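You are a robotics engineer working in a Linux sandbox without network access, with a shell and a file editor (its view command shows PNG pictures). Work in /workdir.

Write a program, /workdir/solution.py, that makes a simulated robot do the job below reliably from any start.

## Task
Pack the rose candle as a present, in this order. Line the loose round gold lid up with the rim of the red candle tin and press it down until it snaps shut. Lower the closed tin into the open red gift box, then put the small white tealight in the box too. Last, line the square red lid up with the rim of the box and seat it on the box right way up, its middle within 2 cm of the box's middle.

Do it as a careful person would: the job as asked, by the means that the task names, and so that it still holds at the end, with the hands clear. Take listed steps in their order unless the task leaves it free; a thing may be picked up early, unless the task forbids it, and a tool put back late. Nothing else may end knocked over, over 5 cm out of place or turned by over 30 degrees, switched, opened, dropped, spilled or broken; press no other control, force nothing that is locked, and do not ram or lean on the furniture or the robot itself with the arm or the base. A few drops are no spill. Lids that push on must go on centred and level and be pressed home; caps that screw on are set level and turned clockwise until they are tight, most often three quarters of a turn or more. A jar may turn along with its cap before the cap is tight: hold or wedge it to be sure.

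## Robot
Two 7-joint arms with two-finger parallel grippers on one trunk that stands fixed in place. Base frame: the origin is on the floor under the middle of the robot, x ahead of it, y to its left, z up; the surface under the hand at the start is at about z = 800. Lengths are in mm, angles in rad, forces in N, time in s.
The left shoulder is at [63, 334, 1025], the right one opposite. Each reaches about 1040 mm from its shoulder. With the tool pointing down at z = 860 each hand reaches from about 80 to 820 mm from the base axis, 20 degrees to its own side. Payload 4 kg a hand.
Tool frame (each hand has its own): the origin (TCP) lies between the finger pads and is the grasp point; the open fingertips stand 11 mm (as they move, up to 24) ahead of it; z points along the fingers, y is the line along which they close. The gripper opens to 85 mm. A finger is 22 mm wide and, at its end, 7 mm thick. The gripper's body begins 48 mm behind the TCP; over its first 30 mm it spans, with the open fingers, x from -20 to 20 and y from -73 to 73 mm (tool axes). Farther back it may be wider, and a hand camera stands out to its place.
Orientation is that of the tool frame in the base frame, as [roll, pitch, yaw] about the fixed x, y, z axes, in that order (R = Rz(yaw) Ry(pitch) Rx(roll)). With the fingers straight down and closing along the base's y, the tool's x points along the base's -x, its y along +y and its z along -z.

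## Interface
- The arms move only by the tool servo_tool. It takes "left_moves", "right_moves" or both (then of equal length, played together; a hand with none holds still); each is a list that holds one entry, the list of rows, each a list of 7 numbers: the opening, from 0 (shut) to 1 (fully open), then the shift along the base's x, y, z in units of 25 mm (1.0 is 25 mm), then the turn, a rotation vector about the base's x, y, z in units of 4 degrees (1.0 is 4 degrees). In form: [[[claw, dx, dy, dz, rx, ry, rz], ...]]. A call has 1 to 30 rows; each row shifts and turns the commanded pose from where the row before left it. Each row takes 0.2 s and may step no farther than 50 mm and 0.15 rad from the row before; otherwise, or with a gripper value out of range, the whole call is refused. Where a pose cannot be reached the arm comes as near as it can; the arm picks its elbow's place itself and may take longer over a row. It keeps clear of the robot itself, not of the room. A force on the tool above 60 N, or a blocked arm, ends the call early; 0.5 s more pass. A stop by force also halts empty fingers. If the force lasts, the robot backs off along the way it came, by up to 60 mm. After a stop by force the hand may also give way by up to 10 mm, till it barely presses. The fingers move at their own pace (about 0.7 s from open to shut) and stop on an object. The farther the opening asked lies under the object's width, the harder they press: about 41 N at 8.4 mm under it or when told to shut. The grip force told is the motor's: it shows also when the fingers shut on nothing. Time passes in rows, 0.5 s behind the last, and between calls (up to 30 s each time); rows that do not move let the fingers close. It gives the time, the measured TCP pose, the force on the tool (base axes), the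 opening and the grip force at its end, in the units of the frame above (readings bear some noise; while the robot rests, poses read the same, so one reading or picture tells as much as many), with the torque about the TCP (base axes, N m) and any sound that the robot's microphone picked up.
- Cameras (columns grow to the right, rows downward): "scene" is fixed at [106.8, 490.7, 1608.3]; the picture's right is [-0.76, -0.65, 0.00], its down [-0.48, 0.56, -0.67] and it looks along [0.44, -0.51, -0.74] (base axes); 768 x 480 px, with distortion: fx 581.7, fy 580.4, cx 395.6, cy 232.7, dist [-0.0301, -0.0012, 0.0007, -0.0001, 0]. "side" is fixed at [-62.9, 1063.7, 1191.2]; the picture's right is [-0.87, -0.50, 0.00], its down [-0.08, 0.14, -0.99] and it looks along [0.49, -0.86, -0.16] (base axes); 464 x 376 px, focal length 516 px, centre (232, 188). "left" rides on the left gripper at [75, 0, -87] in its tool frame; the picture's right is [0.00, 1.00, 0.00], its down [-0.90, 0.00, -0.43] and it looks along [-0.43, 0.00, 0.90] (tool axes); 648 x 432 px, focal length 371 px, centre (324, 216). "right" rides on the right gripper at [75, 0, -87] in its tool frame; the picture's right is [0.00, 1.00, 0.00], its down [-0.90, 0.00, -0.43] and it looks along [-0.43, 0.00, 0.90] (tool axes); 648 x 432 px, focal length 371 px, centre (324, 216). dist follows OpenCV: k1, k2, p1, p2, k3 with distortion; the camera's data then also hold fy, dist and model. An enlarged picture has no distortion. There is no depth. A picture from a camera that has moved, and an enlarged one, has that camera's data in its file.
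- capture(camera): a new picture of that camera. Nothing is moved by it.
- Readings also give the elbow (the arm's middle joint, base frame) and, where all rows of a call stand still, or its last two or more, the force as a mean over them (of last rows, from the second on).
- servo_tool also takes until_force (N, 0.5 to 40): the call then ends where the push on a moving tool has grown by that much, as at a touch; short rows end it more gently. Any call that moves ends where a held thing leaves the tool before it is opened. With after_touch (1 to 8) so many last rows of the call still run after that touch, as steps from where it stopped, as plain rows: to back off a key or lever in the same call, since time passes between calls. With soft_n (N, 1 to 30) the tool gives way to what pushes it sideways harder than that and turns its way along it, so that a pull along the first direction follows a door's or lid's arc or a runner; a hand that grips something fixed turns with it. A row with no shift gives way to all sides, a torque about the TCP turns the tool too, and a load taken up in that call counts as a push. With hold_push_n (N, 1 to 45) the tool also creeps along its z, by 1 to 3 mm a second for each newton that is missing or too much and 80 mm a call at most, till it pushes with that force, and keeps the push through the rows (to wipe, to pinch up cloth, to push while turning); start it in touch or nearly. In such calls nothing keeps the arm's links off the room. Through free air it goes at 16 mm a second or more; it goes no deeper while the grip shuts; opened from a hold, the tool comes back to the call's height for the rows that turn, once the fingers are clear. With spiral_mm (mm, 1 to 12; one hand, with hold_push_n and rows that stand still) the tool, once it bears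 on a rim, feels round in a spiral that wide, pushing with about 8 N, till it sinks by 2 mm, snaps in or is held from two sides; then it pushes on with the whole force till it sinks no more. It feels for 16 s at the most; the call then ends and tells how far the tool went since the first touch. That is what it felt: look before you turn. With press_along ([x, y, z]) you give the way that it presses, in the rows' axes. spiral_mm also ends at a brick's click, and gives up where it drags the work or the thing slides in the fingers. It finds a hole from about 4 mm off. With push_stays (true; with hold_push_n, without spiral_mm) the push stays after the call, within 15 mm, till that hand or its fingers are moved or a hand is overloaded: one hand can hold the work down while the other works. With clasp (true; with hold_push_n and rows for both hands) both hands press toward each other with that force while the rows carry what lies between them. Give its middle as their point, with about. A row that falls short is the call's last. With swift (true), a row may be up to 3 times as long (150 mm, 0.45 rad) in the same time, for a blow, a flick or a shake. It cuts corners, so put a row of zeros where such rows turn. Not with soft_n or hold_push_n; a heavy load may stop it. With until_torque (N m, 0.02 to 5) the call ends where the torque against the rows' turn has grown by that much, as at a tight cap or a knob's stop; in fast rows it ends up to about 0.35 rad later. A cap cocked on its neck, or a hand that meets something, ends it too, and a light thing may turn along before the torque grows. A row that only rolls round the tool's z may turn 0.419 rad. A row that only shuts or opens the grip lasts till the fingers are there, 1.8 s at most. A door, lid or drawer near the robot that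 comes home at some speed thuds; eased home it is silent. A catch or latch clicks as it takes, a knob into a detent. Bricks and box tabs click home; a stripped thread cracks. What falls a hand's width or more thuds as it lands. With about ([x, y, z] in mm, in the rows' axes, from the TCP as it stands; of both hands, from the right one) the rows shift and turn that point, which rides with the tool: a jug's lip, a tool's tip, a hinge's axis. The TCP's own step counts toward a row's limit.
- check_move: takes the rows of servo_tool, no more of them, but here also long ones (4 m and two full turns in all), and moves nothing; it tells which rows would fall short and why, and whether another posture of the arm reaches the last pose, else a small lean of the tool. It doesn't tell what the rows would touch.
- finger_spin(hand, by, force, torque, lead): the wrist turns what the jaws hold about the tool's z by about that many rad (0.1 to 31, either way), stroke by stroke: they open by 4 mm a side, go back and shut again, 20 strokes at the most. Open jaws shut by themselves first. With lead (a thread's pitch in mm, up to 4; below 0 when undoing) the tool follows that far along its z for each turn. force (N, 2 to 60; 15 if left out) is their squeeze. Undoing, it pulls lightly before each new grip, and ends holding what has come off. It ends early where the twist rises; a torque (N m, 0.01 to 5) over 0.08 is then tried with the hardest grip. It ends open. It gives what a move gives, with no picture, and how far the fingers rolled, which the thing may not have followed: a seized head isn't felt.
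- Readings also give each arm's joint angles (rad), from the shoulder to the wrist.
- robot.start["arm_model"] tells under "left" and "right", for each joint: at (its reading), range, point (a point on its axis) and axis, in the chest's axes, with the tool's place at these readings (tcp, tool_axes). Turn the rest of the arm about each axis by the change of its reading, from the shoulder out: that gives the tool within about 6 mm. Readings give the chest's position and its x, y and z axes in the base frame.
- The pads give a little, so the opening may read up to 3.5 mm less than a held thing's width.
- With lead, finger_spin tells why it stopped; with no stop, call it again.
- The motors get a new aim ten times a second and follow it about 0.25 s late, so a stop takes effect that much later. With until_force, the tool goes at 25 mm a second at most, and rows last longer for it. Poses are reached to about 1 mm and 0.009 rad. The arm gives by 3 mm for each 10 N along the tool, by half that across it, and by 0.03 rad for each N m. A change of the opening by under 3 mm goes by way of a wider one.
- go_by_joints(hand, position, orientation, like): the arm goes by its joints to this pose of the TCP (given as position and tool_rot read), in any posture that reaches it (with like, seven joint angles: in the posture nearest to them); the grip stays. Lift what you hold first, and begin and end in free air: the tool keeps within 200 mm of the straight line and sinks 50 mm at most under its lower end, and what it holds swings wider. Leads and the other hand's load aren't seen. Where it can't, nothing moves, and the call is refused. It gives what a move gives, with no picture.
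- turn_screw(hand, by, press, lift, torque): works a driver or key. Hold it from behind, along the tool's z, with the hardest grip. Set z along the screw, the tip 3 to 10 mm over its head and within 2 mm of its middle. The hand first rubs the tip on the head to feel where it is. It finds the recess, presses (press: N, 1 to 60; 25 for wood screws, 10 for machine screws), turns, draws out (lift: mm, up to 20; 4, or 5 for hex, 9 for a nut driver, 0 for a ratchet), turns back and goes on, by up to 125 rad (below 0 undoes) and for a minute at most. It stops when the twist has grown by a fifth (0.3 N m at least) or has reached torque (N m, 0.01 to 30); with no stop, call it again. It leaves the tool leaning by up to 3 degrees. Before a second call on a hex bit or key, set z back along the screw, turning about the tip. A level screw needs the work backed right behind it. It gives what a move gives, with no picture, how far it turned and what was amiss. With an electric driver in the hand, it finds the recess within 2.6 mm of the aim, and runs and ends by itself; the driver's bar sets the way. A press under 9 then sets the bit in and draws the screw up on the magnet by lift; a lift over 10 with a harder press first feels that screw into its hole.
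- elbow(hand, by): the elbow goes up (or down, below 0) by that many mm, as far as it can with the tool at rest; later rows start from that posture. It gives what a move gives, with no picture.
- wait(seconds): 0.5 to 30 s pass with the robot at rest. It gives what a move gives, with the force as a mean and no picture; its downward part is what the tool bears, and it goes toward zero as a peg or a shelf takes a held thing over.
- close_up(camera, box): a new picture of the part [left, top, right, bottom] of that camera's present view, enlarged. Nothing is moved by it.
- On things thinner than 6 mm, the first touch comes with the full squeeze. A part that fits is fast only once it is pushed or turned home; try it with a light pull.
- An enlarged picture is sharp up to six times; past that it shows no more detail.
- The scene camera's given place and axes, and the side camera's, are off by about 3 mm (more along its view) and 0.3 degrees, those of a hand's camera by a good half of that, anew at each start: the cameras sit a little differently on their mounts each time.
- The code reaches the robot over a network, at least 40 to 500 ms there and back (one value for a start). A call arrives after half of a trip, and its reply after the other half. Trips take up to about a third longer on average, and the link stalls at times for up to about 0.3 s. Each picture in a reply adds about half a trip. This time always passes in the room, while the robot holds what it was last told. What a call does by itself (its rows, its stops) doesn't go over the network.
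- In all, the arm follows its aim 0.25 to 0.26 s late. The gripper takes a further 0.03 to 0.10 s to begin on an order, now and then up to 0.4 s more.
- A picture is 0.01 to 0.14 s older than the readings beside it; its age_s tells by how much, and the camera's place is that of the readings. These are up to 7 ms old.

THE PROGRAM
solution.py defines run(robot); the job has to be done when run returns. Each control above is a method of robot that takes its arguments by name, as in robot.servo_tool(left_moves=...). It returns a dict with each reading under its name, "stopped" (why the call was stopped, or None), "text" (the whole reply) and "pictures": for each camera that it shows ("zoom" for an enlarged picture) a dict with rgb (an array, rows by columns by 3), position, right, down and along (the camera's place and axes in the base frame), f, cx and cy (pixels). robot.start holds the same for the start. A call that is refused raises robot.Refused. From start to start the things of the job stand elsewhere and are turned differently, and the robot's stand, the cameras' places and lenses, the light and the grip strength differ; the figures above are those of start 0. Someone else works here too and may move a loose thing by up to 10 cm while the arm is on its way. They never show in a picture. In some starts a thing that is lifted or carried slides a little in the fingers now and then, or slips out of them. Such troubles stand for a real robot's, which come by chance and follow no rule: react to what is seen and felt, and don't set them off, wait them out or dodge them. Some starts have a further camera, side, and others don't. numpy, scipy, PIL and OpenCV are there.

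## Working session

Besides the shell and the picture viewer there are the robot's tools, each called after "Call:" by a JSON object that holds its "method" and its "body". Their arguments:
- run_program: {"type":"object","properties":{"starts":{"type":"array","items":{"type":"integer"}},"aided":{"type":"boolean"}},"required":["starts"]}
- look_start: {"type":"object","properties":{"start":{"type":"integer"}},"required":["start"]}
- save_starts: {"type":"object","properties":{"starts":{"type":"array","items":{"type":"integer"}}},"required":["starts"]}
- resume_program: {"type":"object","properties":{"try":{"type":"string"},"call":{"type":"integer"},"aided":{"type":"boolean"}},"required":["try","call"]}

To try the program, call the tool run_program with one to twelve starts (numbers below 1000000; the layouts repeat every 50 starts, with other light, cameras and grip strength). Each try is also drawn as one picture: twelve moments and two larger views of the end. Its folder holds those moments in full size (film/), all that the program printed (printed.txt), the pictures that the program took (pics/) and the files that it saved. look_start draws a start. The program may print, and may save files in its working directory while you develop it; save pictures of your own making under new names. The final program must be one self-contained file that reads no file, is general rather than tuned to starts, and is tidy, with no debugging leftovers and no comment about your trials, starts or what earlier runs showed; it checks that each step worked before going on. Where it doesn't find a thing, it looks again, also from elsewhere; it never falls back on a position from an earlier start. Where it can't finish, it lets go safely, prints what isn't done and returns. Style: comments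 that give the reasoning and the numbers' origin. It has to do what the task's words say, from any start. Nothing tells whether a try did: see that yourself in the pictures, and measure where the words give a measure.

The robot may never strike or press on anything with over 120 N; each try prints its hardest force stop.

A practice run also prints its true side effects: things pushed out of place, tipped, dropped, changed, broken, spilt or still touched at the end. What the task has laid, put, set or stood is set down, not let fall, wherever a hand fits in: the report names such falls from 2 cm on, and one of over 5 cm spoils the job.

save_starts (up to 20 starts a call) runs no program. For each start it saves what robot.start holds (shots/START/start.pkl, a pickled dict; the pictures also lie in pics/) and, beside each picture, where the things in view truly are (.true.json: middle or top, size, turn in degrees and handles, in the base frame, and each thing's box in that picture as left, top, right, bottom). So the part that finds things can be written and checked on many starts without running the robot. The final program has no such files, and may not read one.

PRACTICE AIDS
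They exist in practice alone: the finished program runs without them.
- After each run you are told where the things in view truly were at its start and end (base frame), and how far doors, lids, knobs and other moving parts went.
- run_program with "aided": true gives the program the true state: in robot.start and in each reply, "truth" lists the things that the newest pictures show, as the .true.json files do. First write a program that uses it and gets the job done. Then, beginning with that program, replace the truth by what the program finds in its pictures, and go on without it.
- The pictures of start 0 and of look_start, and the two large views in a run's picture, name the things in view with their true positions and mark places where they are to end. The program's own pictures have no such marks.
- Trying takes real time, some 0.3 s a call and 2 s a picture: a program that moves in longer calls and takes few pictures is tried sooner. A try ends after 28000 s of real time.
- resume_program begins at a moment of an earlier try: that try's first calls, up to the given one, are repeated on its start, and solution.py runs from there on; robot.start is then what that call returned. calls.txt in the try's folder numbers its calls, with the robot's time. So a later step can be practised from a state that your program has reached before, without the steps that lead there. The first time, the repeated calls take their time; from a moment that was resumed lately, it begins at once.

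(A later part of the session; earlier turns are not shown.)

```bash
cd /workdir && ls && ls runs | tail && cat runs/013_start3/trace.txt | head -80 && wc -l src/*.py
```

```text
base.py
build.py
cam.py
colplot.py
colstat.py
colstat2.py
colstat3.py
fake.py
looks.py
mont.py
pdata.py
pics
runs
shots
solution.py
src
src_aided
start0
t_close.py
t_cls.py
t_dbg.py
t_finger.py
t_fit.py
t_plan.py
t_post.py
t_rings.py
t_rings2.py
t_route.py
t_sep.py
t_sep2.py
t_show.py
t_survey.py
truth.py
012_start14
012_start15
012_start16
012_start17
012_start18
012_start19
012_start5
012_start8
013_start11
013_start3
  calib left [ 0.  -1.4 -1.2] [0.69 0.8 ] 0.2
  calib right [ 0.1 -1.5  2.5] [0.76 0.81] 0.13
  view 0 left
  view 1 right
  wall 800.0 78.6
    l t4 [ 291.2  521.  1119.1   75.2   -0.2] err[ 1.2  1.  -0.9] F[-0.2, -0.5, -0.1] op85.1 q [-0.6 -0.   0.1  1.7 -0.   1.5  2.5]   
    l t6 [ 291.4  520.5 1119.2   75.1   -0.1] err[ 1.4  0.5 -0.8] F[-1.6, 0.1, -1.0] op85.1 q [-0.6 -0.   0.1  1.7  0.   1.5  2.5]   
    r t9 [ 290.3 -519.2 1121.8  -75.1   -0.1] err[0.3 0.8 1.8] F[0.9, 0.4, 1.8] op85.2 q [-0.7 -0.   0.   1.7 -0.   1.5  2.5]   
    r t11 [ 290.4 -519.2 1121.6  -75.1   -0.1] err[0.4 0.8 1.6] F[-1.1, 0.9, -0.3] op85.2 q [-0.7 -0.   0.   1.7  0.   1.5  2.5]   
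    l t17 [ 366.   406.4 1179.6  281.5   11.3] err[ 0.6 -1.2 -0.2] F[0.0, -0.5, 0.2] op85.1 q [-0.4  0.   0.   1.4 -0.2  1.7 -1.4]   
    l t20 [ 391.3  369.  1199.6  349.9   14.9] err[ 1.3 -1.  -0.4] F[0.4, -0.2, -0.2] op85.1 q [-0.5 -0.1 -0.2  1.5 -0.1  1.5 -2.7]   
  view 2 left
  wall 798.0 83.1
Setback: no clear way was found for the left hand.
    l t27 [ 289.5  522.  1118.4  344.9   -0. ] err[-0.5  2.  -1.6] F[-0.1, 0.1, 0.1] op85.1 q [-0.6 -0.   0.1  1.7  0.   1.5 -2.2]   
    l t29 [ 289.7  521.8 1118.8  344.9    0. ] err[-0.3  1.8 -1.2] F[0.2, 0.4, -0.1] op85.1 q [-0.6 -0.   0.1  1.7  0.   1.5 -2.2]   
    r t31 [ 290.2 -519.1 1121.   -75.    -0.1] err[0.2 0.9 1. ] F[-0.6, -0.5, -0.2] op85.2 q [-0.7 -0.   0.   1.7  0.   1.5  2.5]   
    l t32 [ 390.9  370.1 1199.1  349.8   15. ] err[ 2.9  0.1 -0.9] F[-0.4, -0.1, -0.6] op85.1 q [-0.5 -0.1 -0.2  1.5 -0.1  1.5 -2.7]   
  view 3 left
  wall 798.0 83.1
Setback: no clear way was found for the left hand.
    l t40 [ 290.8  519.7 1118.7  345.    -0. ] err[ 0.8 -0.3 -1.3] F[0.3, 0.2, -0.3] op85.1 q [-0.6 -0.   0.1  1.7  0.   1.5 -2.2]   
    l t42 [ 291.2  519.5 1119.   345.    -0.1] err[ 1.2 -0.5 -1. ] F[0.3, 1.5, 0.2] op85.1 q [-0.6 -0.   0.1  1.7  0.   1.5 -2.2]   
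    r t43 [ 290.2 -519.2 1121.   -75.1   -0.1] err[0.2 0.8 1. ] F[0.0, 0.2, -0.6] op85.2 q [-0.7 -0.   0.   1.7  0.   1.5  2.5]   
    l t45 [ 390.7  369.1 1199.3  349.7   14.7] err[ 2.7 -0.9 -0.7] F[0.0, 0.6, -0.6] op85.1 q [-0.4 -0.1 -0.2  1.5 -0.1  1.5 -2.7]   
  view 4 left
  wall 798.0 82.5
Setback: no clear way was found for the left hand.
    l t53 [ 289.5  518.6 1119.3  345.     0.2] err[-0.5 -1.4 -0.7] F[-0.2, 0.1, -0.5] op85.1 q [-0.6 -0.   0.1  1.7 -0.   1.5 -2.2]   
    l t55 [ 289.9  518.3 1119.6  345.     0.2] err[-0.1 -1.7 -0.4] F[-0.4, -0.3, 0.0] op85.1 q [-0.6 -0.   0.1  1.7  0.   1.5 -2.2]   
    r t56 [ 290.3 -519.1 1121.   -75.    -0.1] err[0.3 0.9 1. ] F[-0.6, -0.1, 0.8] op85.2 q [-0.7 -0.   0.   1.7  0.   1.5  2.5]   
    l t58 [ 388.8  367.4 1199.   349.9   14.9] err[ 0.8 -2.6 -1. ] F[-0.6, 0.0, -0.1] op85.1 q [-0.4 -0.1 -0.2  1.5 -0.1  1.5 -2.7]   
  view 5 left
  wall 798.0 82.2
Setback: no clear way was found for the left hand.
    l t65 [ 289.4  516.8 1120.   345.     0. ] err[-0.6 -3.2  0. ] F[-0.5, 0.8, 0.4] op85.1 q [-0.6 -0.   0.1  1.7  0.   1.5 -2.2]   
    l t67 [ 289.8  516.6 1120.3  345.     0. ] err[-0.2 -3.4  0.3] F[-0.3, 0.0, 0.2] op85.1 q [-0.6 -0.   0.1  1.7  0.   1.5 -2.2]   
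    r t68 [ 290.2 -519.1 1121.   -75.    -0.1] err[0.2 0.9 1. ] F[-0.1, -0.2, -0.3] op85.2 q [-0.7 -0.   0.   1.7  0.   1.5  2.5]   
    l t70 [ 389.8  367.1 1199.7  350.1   15.1] err[ 1.8 -2.9 -0.3] F[-1.2, 0.2, -0.2] op85.1 q [-0.4 -0.1 -0.2  1.5 -0.1  1.5 -2.7]   
  view 6 left
  wall 800.0 82.8
Setback: no clear way was found for the left hand.
    l t78 [ 291.9  518.8 1117.5  344.8   -0.1] err[ 1.9 -1.2 -2.5] F[0.1, 0.3, 1.3] op85.1 q [-0.6 -0.   0.1  1.7  0.   1.5 -2.2]   
    l t79 [ 292.1  518.4 1117.8  344.8   -0.1] err[ 2.1 -1.6 -2.2] F[-0.6, 0.4, -0.6] op85.1 q [-0.6 -0.   0.1  1.7  0.   1.5 -2.2]   
    r t81 [ 290.3 -519.1 1121.   -75.    -0.1] err[0.3 0.9 1. ] F[0.1, -0.4, -0.2] op85.2 q [-0.7 -0.   0.   1.7  0.   1.5  2.5]   
    l t83 [ 393.2  365.2 1199.   349.9   15.2] err[ 3.2 -4.8 -1. ] F[0.2, 0.8, -1.3] op85.1 q [-0.4 -0.1 -0.2  1.5 -0.1  1.5 -2.7]   
  view 7 left
  wall 798.0 84.1
Setback: no clear way was found for the left hand.
    l t91 [ 292.4  518.8 1121.1  345.     0. ] err[ 2.4 -1.2  1.1] F[-0.5, 0.7, 0.3] op85.1 q [-0.6 -0.   0.1  1.7  0.   1.5 -2.2]   
    l t93 [ 292.7  518.6 1121.3  344.9   -0. ] err[ 2.7 -1.4  1.3] F[0.1, 1.1, 0.4] op85.1 q [-0.6 -0.   0.1  1.7  0.   1.5 -2.2]   
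    r t94 [ 290.2 -519.2 1121.   -75.1   -0.1] err[0.2 0.8 1. ] F[0.1, -0.2, 0.4] op85.2 q [-0.7 -0.   0.   1.7  0.   1.5  2.5]   
    l t96 [ 390.2  367.9 1197.4  349.9   15. ] err[ 2.2 -2.1 -2.6] F[0.5, -0.3, -0.2] op85.1 q [-0.5 -0.1 -0.2  1.5 -0.1  1.5 -2.7]   
  view 8 left
  wall 798.0 82.2
Setback: no clear way was found for the left hand.
    l t103 [ 289.8  518.7 1117.5  344.9    0.1] err[-0.2 -1.3 -2.5] F[-0.2, 0.7, -0.5] op85.1 q [-0.6 -0.   0.1  1.7  0.   1.5 -2.2]   
    l t105 [ 290.1  518.4 1117.7  344.9    0.1] err[ 0.1 -1.6 -2.3] F[0.0, 0.3, -0.5] op85.1 q [-0.6 -0.   0.1  1.7  0.   1.5 -2.2]   
    r t107 [ 290.2 -519.1 1121.   -75.1   -0.1] err[0.2 0.9 1. ] F[-1.8, -0.2, -0.2] op85.2 q [-0.7 -0.   0.   1.7  0.   1.5  2.5]   
    l t108 [ 390.4  367.8 1198.   349.8   15. ] err[ 2.4 -2.2 -2. ] F[-0.7, 0.2, 0.8] op85.1 q [-0.4 -0.1 -0.2  1.5 -0.1  1.5 -2.7]   
  view 9 left
  wall 798.0 83.0
Setback: no clear way was found for the left hand.
    l t116 [ 290.2  517.2 1119.   344.8    0.1] err[ 0.2 -2.8 -1. ] F[0.1, -0.4, -0.1] op85.1 q [-0.6 -0.   0.1  1.7  0.   1.5 -2.2]   
    l t118 [ 290.6  516.9 1119.3  344.8    0.1] err[ 0.6 -3.1 -0.7] F[0.5, 1.0, -0.5] op85.1 q [-0.6 -0.   0.1  1.7  0.   1.5 -2.2]   
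    r t119 [ 290.2 -519.2 1121.   -75.1   -0.1] err[0.2 0.8 1. ] F[0.3, 0.3, -0.3] op85.2 q [-0.7 -0.   0.   1.7  0.   1.5  2.5]   
    l t121 [ 389.3  366.2 1198.   349.8   15. ] err[ 1.3 -3.8 -2. ] F[-0.3, -0.2, -0.2] op85.1 q [-0.4 -0.1 -0.2  1.5 -0.1  1.5 -2.7]   
  view 10 left
  wall 800.0 82.0
Setback: no clear way was found for the left hand.
    l t128 [ 289.5  517.5 1119.4  345.1    0.1] err[-0.5 -2.5 -0.6] F[0.0, 0.4, -0.1] op85.1 q [-0.6 -0.   0.1  1.7  0.   1.5 -2.2]   
    l t130 [ 289.9  517.3 1119.6  345.1    0.1] err[-0.1 -2.7 -0.4] F[-0.6, 0.7, -0.2] op85.1 q [-0.6 -0.   0.1  1.7  0.   1.5 -2.2]   
    r t131 [ 290.2 -519.1 1121.   -75.    -0.1] err[0.2 0.9 1. ] F[-1.2, -0.2, 0.1] op85.2 q [-0.7 -0.   0.   1.7  0.   1.5  2.5]   
    l t133 [ 393.4  367.9 1198.6  350.    14.7] err[ 3.4 -2.1 -1.4] F[0.5, -0.8, 0.6] op85.1 q [-0.4 -0.1 -0.2  1.5 -0.1  1.5 -2.7]   
  view 11 left
  wall 800.0 81.9
Setback: no clear way was found for the left hand.
    l t140 [ 290.1  517.6 1118.8  345.     0.1] err[ 0.1 -2.4 -1.2] F[0.3, 1.1, 0.3] op85.1 q [-0.6 -0.   0.1  1.7  0.   1.5 -2.2]   
    l t142 [ 290.3  517.3 1118.9  345.     0.1] err[ 0.3 -2.7 -1.1] F[0.1, -0.3, 0.6] op85.1 q [-0.6 -0.   0.1  1.7  0.   1.5 -2.2]   
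    r t144 [ 290.2 -519.1 1121.   -75.    -0.1] err[0.2 0.9 1. ] F[-0.2, 0.5, -0.1] op85.2 q [-0.7 -0.   0.   1.7  0.   1.5  2.5]   
  245 src/a_geometry.py
  252 src/b_arm.py
   68 src/c_view.py
  203 src/d_eyes.py
  160 src/d_match.py
   63 src/d_truth.py
    6 src/dev_tail.py
  488 src/e_job.py
 1485 total
```

```bash
cd /workdir && cat src/a_geometry.py src/b_arm.py
```

```text
import itertools
from contextlib import suppress
from dataclasses import dataclass, replace
from functools import cached_property, lru_cache

import cv2
import numpy as np
from scipy.sparse.csgraph import dijkstra
from scipy.spatial.transform import Rotation

UP = np.array([0.0, 0.0, 1.0])
TABLE = 800.0             # the height of the sideboard
DEPTH = 420.0             # from its front edge to the wall


class Setback(Exception):
    """A step did not go as planned; the message says what was seen or felt."""


class NoRoom(Setback):
    """No pose of the arms fits."""


# ---------------------------------------------------------------- the things

@dataclass(frozen=True)
class Shape:
    half: float           # radius, or half the side
    height: float
    top: str = ""         # the colours of its top and of its side
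    side: str = ""
    rings: tuple = ()     # the edges that run round it in a picture, from the foot up: (half, height)
    square: bool = False
    wall: float = 0.0     # thickness of the wall where the hand goes inside


# Measured sizes of the things, from the easiest to see to the hardest.
OPEN_TIN = (33.0, 1.2), (33.0, 34.0), (31.5, 45.8)        # label, gold band, inner edge of the rim
SHUT_TIN = (33.0, 1.2), (35.0, 37.8), (34.5, 48.4)        # label, lid
SHAPES = {
    "box": Shape(65.3, 97.0, "white", "red", ((65.3, 0.0), (64.5, 97.0)), True, 2.8),
    "box lid": Shape(69.3, 30.0, "red", "red", ((69.3, 0.0), (68.2, 29.5)), True),
    "white tin": Shape(33.0, 46.0, "white", "white", OPEN_TIN),
    "green tin": Shape(35.0, 49.0, "gold", "green", SHUT_TIN),
    "closed tin": Shape(35.0, 49.0, "gold", "rose", SHUT_TIN),
    "tin": Shape(33.0, 46.0, "rose", "rose", OPEN_TIN),
    "gold lid": Shape(35.0, 11.0, "gold", "", ((35.0, 0.0), (34.45, 10.45))),
    "tealight": Shape(19.0, 17.0, "white", "", ((19.0, 0.0), (18.9, 16.0))),     # its cup mirrors the table
}
BOX_FLOOR = 3.0
LID_DEPTH = {"gold lid": 6.5, "box lid": 26.5}       # how far each sinks over its rim when it is on
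BOW = Shape(35.0, 52.0)   # the bow on the box lid, as a post from the lid's foot
RIBBON = 9.0              # half the width of the ribbon, which runs along the lid's y


@dataclass(frozen=True)
class Thing:
    kind: str
    foot: np.ndarray      # the middle of its underside
    yaw: float = 0.0      # of its sides, in degrees
    tilt: tuple = (0.0, 0.0)      # about the base's x and y, in degrees

    @property
    def shape(self):
        return SHAPES[self.kind]

    @cached_property
    def axes(self):
        return turn([*self.tilt, 0], 1) @ turn(UP, self.yaw)

    @property
    def top(self):
        return self.foot + self.axes[:, 2] * self.shape.height

    def outline(self, height, half=None, n=32):
        """n points round it at this height over its foot."""
        angle = np.arange(n) * 2 * np.pi / n
        ring = np.c_[np.cos(angle), np.sin(angle), np.zeros(n)]
        if self.shape.square:
            ring /= np.abs(ring).max(1, keepdims=True)
        return self.foot + (UP * height + (half or self.shape.half) * ring) @ self.axes.T

    def distance(self, points):
        """Signed distance of points from its body."""
        local = (points - self.foot) @ self.axes
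        gaps = []
        for shape in (self.shape, BOW) if self.kind == "box lid" else (self.shape,):
            side = side_distance(shape, local)
            if shape.wall:
                side = abs(side + shape.wall / 2) - shape.wall / 2
            gaps.append(corner_distance(side, abs(local[..., 2] - shape.height / 2) - shape.height / 2))
        return np.min(gaps, 0)

    def covers(self, point, margin=0.0):
        """Whether a point lies within its outline, as seen from above."""
        return side_distance(self.shape, (point - self.foot) @ self.axes) < margin


def side_distance(shape, local):
    if shape.square:
        return corner_distance(abs(local[..., 0]) - shape.half, abs(local[..., 1]) - shape.half)
    return np.hypot(local[..., 0], local[..., 1]) - shape.half


def corner_distance(a, b):
    """Signed distance from a solid corner, given those from its two faces."""
    return np.hypot(np.maximum(a, 0), np.maximum(b, 0)) + np.minimum(np.maximum(a, b), 0)


def turn(axis, degrees):
    return Rotation.from_rotvec(np.radians(degrees) * np.asarray(axis, float)).as_matrix()


def unit(v):
    return v / np.maximum(np.linalg.norm(v, axis=-1, keepdims=True), 1e-9)


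def wrap(degrees, period=360.0):
    return (degrees + period / 2) % period - period / 2


def ahead(heading):
    return np.array([np.cos(np.radians(heading)), np.sin(np.radians(heading)), 0.0])


# ------------------------------------------------------------------ the hand
# A pose is [x, y, z, heading, lean]. At heading 0 the fingers close along y and the camera is on the
# robot's side; a lean tips the fingers forward about the closing line, which takes the wrist back
# from the wall and the shelf. The heading is not wrapped, as the wrist cannot turn on for ever.

def attitude(pose):
    pose = np.asarray(pose, float)
    angles = np.stack([np.full(pose.shape[:-1], 180.0), -pose[..., 4], pose[..., 3]], -1)
    return Rotation.from_euler("xyz", angles, degrees=True).as_matrix() * [-1, -1, 1]


def raised(pose, by):
    return pose + np.array([0, 0, by, 0, 0])


def fingertip(opening):
    """How far the tips stand ahead of the TCP: they swing on links 57.5 mm long, 11 mm when open."""
    return np.sqrt(57.5 ** 2 - (opening / 2 - 5.7) ** 2) - 33.0


def hand_parts(opening):
    """The hand as convex parts, each a list of cross-sections (z, x from, x to, y from, y to)."""
    a, t = opening / 2, fingertip(opening)
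    parts = [
        [(-48, -20, 20, -30, 30), (-78, -22, 22, -38, 38)],       # palm
        [(-80, -38, 38, -38, 38), (-260, -46, 46, -46, 46)],      # body and wrist
        [(-80, -55, -34, -25, 25), (-118, -55, -34, -25, 25)],    # plug
        [(-78, 60, 98, -45, 45), (-160, 30, 80, -45, 45)],        # camera
    ]
    for s in (-1, 1):
        parts += [
            [(t, -11, 11, s * a, s * (a + 7)), (t - 6, -11, 11, s * a, s * (a + 13)),
             (t - 38, -11, 11, s * a, s * (a + 14))],                                     # pad
            [(t - 38, -13.5, 13.5, s * a, s * (a + 20)), (t - 51, -13.5, 13.5, s * a, s * (a + 32)),
             (-86, -13.5, 13.5, s * 30, s * 70)],                                         # outer links
            [(t - 42, -19.5, 19.5, s * (a + 2), s * (a + 16)), (-78, -19.5, 19.5, s * 8, s * 24)],  # inner link
        ]
    return parts


@lru_cache(maxsize=None)
def hand_points(opening):
    """Points on the hand's skin in the tool frame: 7 mm apart on the fingers, 20 mm farther back."""
    points = []
    for part in hand_parts(opening):
        spacing = 7.0 if part[0][0] > -45 else 20.0
        for near, far in zip(part, part[1:]):
            for z, x0, x1, y0, y1 in np.linspace(near, far, int((near[0] - far[0]) / spacing) + 2):
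                xs, ys = (np.linspace(p, q, int(abs(q - p) / (1.7 * spacing)) + 2) for p, q in ((x0, x1), (y0, y1)))
                points += [(x, y, z) for x in xs for y in ys if x in (x0, x1) or y in (y0, y1)]
    return np.unique(np.round(points, 1), axis=0)


# ------------------------------------------------------------------- the arm
# Lengths and limits are those of robot.start["arm_model"].

UPPER_ARM, FOREARM, WRIST = 420.8, 314.4, 309.5
SIGN = {"left": 1, "right": -1}


def posture(side, poses):
    """Elbow and wrist with the elbow up, the wrist's roll, and the room left to the arm's limits.

    The roll is counted from where the last joint reads 180 degrees; that joint ends 5 degrees short
    of it on both sides. The room is in mm, with a degree counted as 2 mm.
    """
    shoulder = np.array([60.0, 330.0 * SIGN[side], 1025.0])
    axes = attitude(poses)
    wrist = poses[:, :3] - WRIST * axes[:, :, 2]
    span = np.linalg.norm(wrist - shoulder, axis=1, keepdims=True)
    line = (wrist - shoulder) / span
    along = (UPPER_ARM ** 2 - FOREARM ** 2 + span ** 2) / (2 * span)
    aside = np.sqrt(np.maximum(UPPER_ARM ** 2 - along ** 2, 0))
    elbow = shoulder + along * line + aside * unit(UP - line * line[:, 2:])
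    forearm = unit(wrist - elbow)
    bend = np.degrees(np.arccos(np.clip((forearm * axes[:, :, 2]).sum(1), -1, 1)))
    hinge = np.cross(forearm, axes[:, :, 2])
    roll = np.degrees(np.arctan2(-(hinge * axes[:, :, 0]).sum(1), (hinge * axes[:, :, 1]).sum(1)))
    rough = poses[:, 3] - np.degrees(np.arctan2(line[:, 1], line[:, 0]))
    roll = SIGN[side] * (rough + wrap(roll - rough))
    room = np.min([UPPER_ARM + FOREARM - 10 - span[:, 0], span[:, 0] - 260,
                   2 * (114 - bend), 2 * (bend - 20), 2 * (roll - 7), 2 * (353 - roll)], 0)
    return elbow, wrist, roll, room


# ------------------------------------------------------------------ the room

class World:
    """What has been seen: the things on the table, and the wall behind it."""

    def __init__(self):
        self.things = {}
        self.wall = None
        self.carried = set()      # the kinds that a hand has lifted
        self.packed = set()       # those that have been set down in the box
        self.snapped = False

    def __getitem__(self, kind):
        if kind not in self.things:
            raise Setback(f"the {kind} has not been found")
        return self.things[kind]

    def move(self, thing):
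        """Note a thing's new place. The box takes along what is in it."""
        old = self.things.get(thing.kind)
        if thing.kind == "box" and old:
            swing = turn(UP, wrap(thing.yaw - old.yaw, 90))
            for kind in self.packed & set(self.things):
                self.things[kind] = replace(self[kind], foot=thing.foot + swing @ (self[kind].foot - old.foot))
        self.things[thing.kind] = thing

    def furniture_distance(self, points):
        """Distance from the wall and from the shelf on it.

        The shelf is 240 mm deep with its underside 535 mm over the table. Its brackets reach 165 mm
        out and down; they are taken to be everywhere along it.
        """
        out, under = self.wall - points[..., 0], TABLE + 535 - points[..., 2]
        brackets = corner_distance((out + under - 168) / np.sqrt(2), -under)
        return np.min([out, corner_distance(out - 240, under), brackets], 0)
from a_geometry import *  #DEV


# ------------------------------------------------------------ moving one arm

@dataclass(frozen=True)
class Load:
    """A thing as it sits in the hand."""
    kind: str
    foot: np.ndarray      # in the tool frame
    lean: float           # the hand's lean at which it is level
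    twist: float          # the hand's heading less the thing's yaw
    width: float          # the opening at which it is held

    @property
    def axes(self):
        """Its axes in the tool frame."""
        return attitude([0, 0, 0, self.twist, self.lean]).T

    def points(self):
        body = Thing(self.kind, np.zeros(3))
        return self.foot + np.vstack([body.outline(h, n=24) for h in (0, body.shape.height)]) @ self.axes.T

    def pose_at(self, foot, heading):
        """The hand's pose that has it level with its foot at this place."""
        return np.array([*(foot - attitude([0, 0, 0, heading, self.lean]) @ self.foot), heading, self.lean])


def between(a, b, step):
    """Poses from a to b, at most step mm and 7 degrees apart (a row may turn 8.6)."""
    n = int(max(np.linalg.norm(b[:3] - a[:3]) / step, np.linalg.norm(b[3:] - a[3:]) / 7)) + 1
    return np.linspace(a, b, n + 1)[1:]


class Arm:
    def __init__(self, robot, side, world):
        self.robot, self.side, self.world = robot, side, world
        self.reply = robot.start
        self.aim = self.frame          # rows count from the commanded pose, so that is kept here
        self.claw = 85.0
        self.load = None
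        self.other = None
        self.heard = ""

    # ---- readings

    def read(self, name):
        return np.array(self.reply[f"{self.side}_{name}"], float)

    @property
    def frame(self):
        return self.read("position"), Rotation.from_euler("xyz", self.read("tool_rot")).as_matrix()

    @property
    def opening(self):
        return float(self.read("opening"))

    @property
    def pose(self):
        """The present pose; the last joint's reading tells which turn the heading is in."""
        place, axes = self.frame
        heading = np.degrees(np.arctan2(-axes[0, 1], axes[1, 1]))
        pose = np.array([*place, heading, np.degrees(np.arctan2(axes[:, 2] @ ahead(heading), -axes[2, 2]))])
        roll = 180 - np.degrees(self.read("joint angles")[6])
        pose[3] += 360 * SIGN[self.side] * round((roll - posture(self.side, pose[None])[2][0]) / 360)
        return pose

    @property
    def held(self):
        """The load as a thing in the room."""
        place, axes = self.frame
        up = axes @ self.load.axes[:, 2]
        tilt = np.degrees(np.arcsin([-up[1], up[0]]))
        return Thing(self.load.kind, place + axes @ self.load.foot, self.pose[3] - self.load.twist, tuple(tilt))

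    # ---- motion

    def play(self, frames, loose=False, **options):
        """Go through these (place, axes), one a row. Returns whether something stopped the arm."""
        for first in range(0, len(frames), 30):
            rows = []
            for place, axes in frames[first:first + 30]:
                swing = Rotation.from_matrix(axes @ self.aim[1].T).as_rotvec(degrees=True)
                rows.append([self.claw / 85, *((place - self.aim[0]) / 25).tolist(), *(swing / 4).tolist()])
                self.aim = place, axes
            self.reply = self.robot.servo_tool(**{f"{self.side}_moves": [rows]}, **options)
            self.heard += str(self.reply.get("heard", ""))
            trace(self, options)  #DEV
            stopped = bool(self.reply["stopped"])
            astray = np.linalg.norm(self.frame[0] - self.aim[0]) > 15 or "out of reach" in self.reply["text"]
            if stopped or astray or loose:
                self.aim = self.frame
            if self.load and (self.opening < self.load.width - 6 or "left the tool" in str(self.reply["stopped"])):
                kind, self.load = self.load.kind, None
                self.claw = self.opening
                raise Setback(f"the {kind} slipped out of the fingers")
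            if stopped:
                return True
            if astray and not loose:
                raise Setback(f"the {self.side} hand fell short of its aim")
        return False

    def shift(self, by, step=10.0, **options):
        place, axes = self.aim
        n = int(np.linalg.norm(by) / step) + 1
        return self.play([(place + np.asarray(by) * k / n, axes) for k in range(1, n + 1)], **options)

    def touch(self, depth, force=3.0):
        """Sink till the hand or its load meets something. Returns whether it did."""
        return self.shift(-UP * depth, step=4.0, until_force=force)

    def sink_to(self, height, force=3.0):
        """Go straight down to this height of the TCP in true stages. Returns whether it met something."""
        for stage in np.linspace(self.aim[0][2], height, int((self.aim[0][2] - height) / 45) + 2)[1:]:
            self.trim()
            if self.touch(self.aim[0][2] - stage, force):
                return True
        return False

    def aim_over(self, pose):
        """Make the last few millimetres sideways, to be straight over this pose."""
        self.play([(np.array([*pose[:2], self.aim[0][2]]), attitude(pose))] * 2)

    def grip(self, opening):
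        self.claw = float(np.clip(opening, 0, 85))
        self.play([self.aim] * 5)      # the fingers need up to 0.7 s, and may begin 0.4 s late

    def trim(self):
        """Take out the millimetre or so by which the arm stays off its aim."""
        (place, axes), (now, now_axes) = self.aim, self.frame
        if np.linalg.norm(place - now) > 0.7 or abs(axes - now_axes).max() > 0.006:
            self.play([(2 * place - now, axes @ now_axes.T @ axes)] * 2)
            self.aim = place, axes

    def press(self, force):
        """Press straight down with this force, then lift off."""
        self.play([self.aim] * 3, loose=True, hold_push_n=force, press_along=[0, 0, -1])
        # The arm gives 0.6 mm a newton, so the commanded pose now lies that far under the hand.
        give = self.read("force")[2] * 0.6
        self.play([(self.aim[0] + UP * (give + 25) * k / 4, self.aim[1]) for k in range(1, 5)], loose=True)

    def travel(self, goal):
        """Go to a pose by the lowest way that is clear."""
        start = self.pose
        poses = []
        for corner in self.route(start, goal):
            poses += [*between(start, corner, 30.0 if self.load else 40.0), corner]
            start = corner
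        if self.play([(pose[:3], attitude(pose)) for pose in poses]):
            raise Setback(f"the {self.side} arm was stopped on its way: {self.reply['stopped']}")

    def unwind(self):
        """Turn the first and third joints back together, where the upper arm stands upright.

        There they turn about the same line and can wind up against each other unnoticed, and later
        the first runs into its end.
        """
        joints = self.read("joint angles")
        if abs(joints[2]) > 0.8:
            self.reply = self.robot.go_by_joints(
                hand=self.side, position=self.read("position").tolist(), orientation=self.read("tool_rot").tolist(),
                like=(joints - joints[2] * np.array([1, 0, 1, 0, 0, 0, 0])).tolist())
            self.aim = self.frame
            print('UNWOUND', self.side, joints, self.read("joint angles"), self.reply["stopped"])  #DEV

    # ---- planning

    def gaps(self, poses, opening, skip=(), load=None, beside=None):
        """For each pose the gaps to the things, to the furniture (or the other arm, at the poses
        given as beside) and to the arm's limits."""
        points = hand_points(round(opening))
        if load:
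            points = np.vstack([points, load.points()])
        points = poses[:, None, :3] + points @ attitude(poses).transpose(0, 2, 1)
        things = np.full(len(poses), 100.0)
        for kind, thing in self.world.things.items():
            near = np.linalg.norm(poses[:, :3] - thing.top, axis=1) < 270
            if kind not in skip and near.any():
                things[near] = np.minimum(things[near], thing.distance(points[near]).min(1))
        _, wrist, _, limits = posture(self.side, poses)
        links = self.links(poses)
        # The wrist joint is 55 mm in radius, the forearm 45; hand and camera stay within 95 of their axis.
        solid = [self.world.furniture_distance(points).min(1),
                 self.world.furniture_distance(wrist) - 55,
                 self.world.furniture_distance(links[:, :8]).min(1) - 45]
        if beside is not None:
            theirs = self.other.links(beside).reshape(-1, 3)
            solid.append(np.linalg.norm(links[:, :, None] - theirs, axis=3).min((1, 2)) - 2 * 95)
        return np.stack([things, np.min(solid, 0), limits], 1)

    def links(self, poses):
        """For each pose, 8 points from elbow to wrist and 6 from there to the TCP."""
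        elbow, wrist, _, _ = posture(self.side, poses)
        return np.stack([*np.linspace(elbow, wrist, 8), *np.linspace(wrist, poses[:, :3], 6)], 1)

    def risk(self, poses, opening, lifts=(0,), **kwargs):
        """How tight each pose is, also raised by each of the lifts: infinite where it does not fit."""
        risk = np.full(len(poses), np.inf)
        within = posture(self.side, poses)[3] > 0
        if within.any():
            gaps = np.min([self.gaps(raised(poses[within], lift), opening, **kwargs) for lift in lifts], 0)
            spare = gaps - (-1.5, 4.0, 0.0)
            risk[within] = np.where(spare.min(1) > 0, np.exp(-abs(spare) / (4.0, 10.0, 12.0)).sum(1), np.inf)
        return risk

    def route(self, start, goal):
        """Corners of the shortest clear way between two poses, out of a net of poses around the straight one."""
        state = dict(opening=self.opening, load=self.load, beside=self.other.pose[None])
        ends = np.array([start, goal])
        at_ends = self.gaps(ends, **state) - 1.5
        hang = self.load.points()[:, 2].max() if self.load else 24.0

        def lack(poses):
            """By how much each pose lacks the room asked for, which is less close to an end that has less."""
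            away = np.linalg.norm(poses[:, None] - ends, axis=2)
            wanted = np.minimum((14, 14, 4), (at_ends + 0.07 * away[..., None]).min(1))
            # Things may have been moved since they were seen, so long ways lead above the tallest.
            height = np.minimum(TABLE + SHAPES["box"].height + 10 + hang, (ends[:, 2] - 20 + 0.6 * away).min(1))
            # A load is kept over the table.
            edge = min(self.world.wall - DEPTH + 50, ends[:, 0].min()) if self.load else 0
            return np.max([(wanted - self.gaps(poses, **state)).max(1), (height - poses[:, 2]) / 8,
                           (edge - poses[:, 0]) / 8], 0).clip(0)

        if lack(between(start, goal, 15.0)).max() == 0:
            return [goal]
        nodes = []
        for share, turned, back, rise in itertools.product(
                (0, 0.25, 0.5, 0.75, 1), (0, None, 1), (0, 50, 110, 190, 290), (0, 30, 60, 85, 110, 150)):
            place = (start + share * (goal - start))[:3]
            facing = (start + (share if turned is None else turned) * (goal - start))[3:]
            nodes.append([place[0] - back, place[1], max(place[2], ends[:, 2].min() + rise), *facing])
            if not self.load and rise > 80:
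                nodes.append([*nodes[-1][:4], 0.0])       # an empty hand may turn upright
        nodes = np.unique(np.round(nodes), axis=0)
        nodes = np.vstack([ends, nodes[lack(nodes) < 5]])
        cost = np.linalg.norm(nodes[:, None] - nodes, axis=2) + 30
        lacks = {}
        for _ in range(400):      # a leg is looked at only once it is part of the best way
            before = dijkstra(cost, indices=1, return_predecessors=True)[1]
            way = [0]
            while way[-1] != 1:
                way.append(before[way[-1]])
            legs = list(zip(way, way[1:]))
            fresh = [leg for leg in legs if leg not in lacks]
            if not fresh:
                if max(lacks[leg] for leg in legs) < 8:
                    return list(nodes[way[1:]])
                break
            for a, b in fresh:
                lacks[a, b] = lacks[b, a] = lack(between(nodes[a], nodes[b], 15.0)).max()
                cost[a, b] = cost[b, a] = cost[a, b] + 20 * lacks[a, b] + 3 * lacks[a, b] ** 2
        raise Setback(f"no clear way was found for the {self.side} hand")
```

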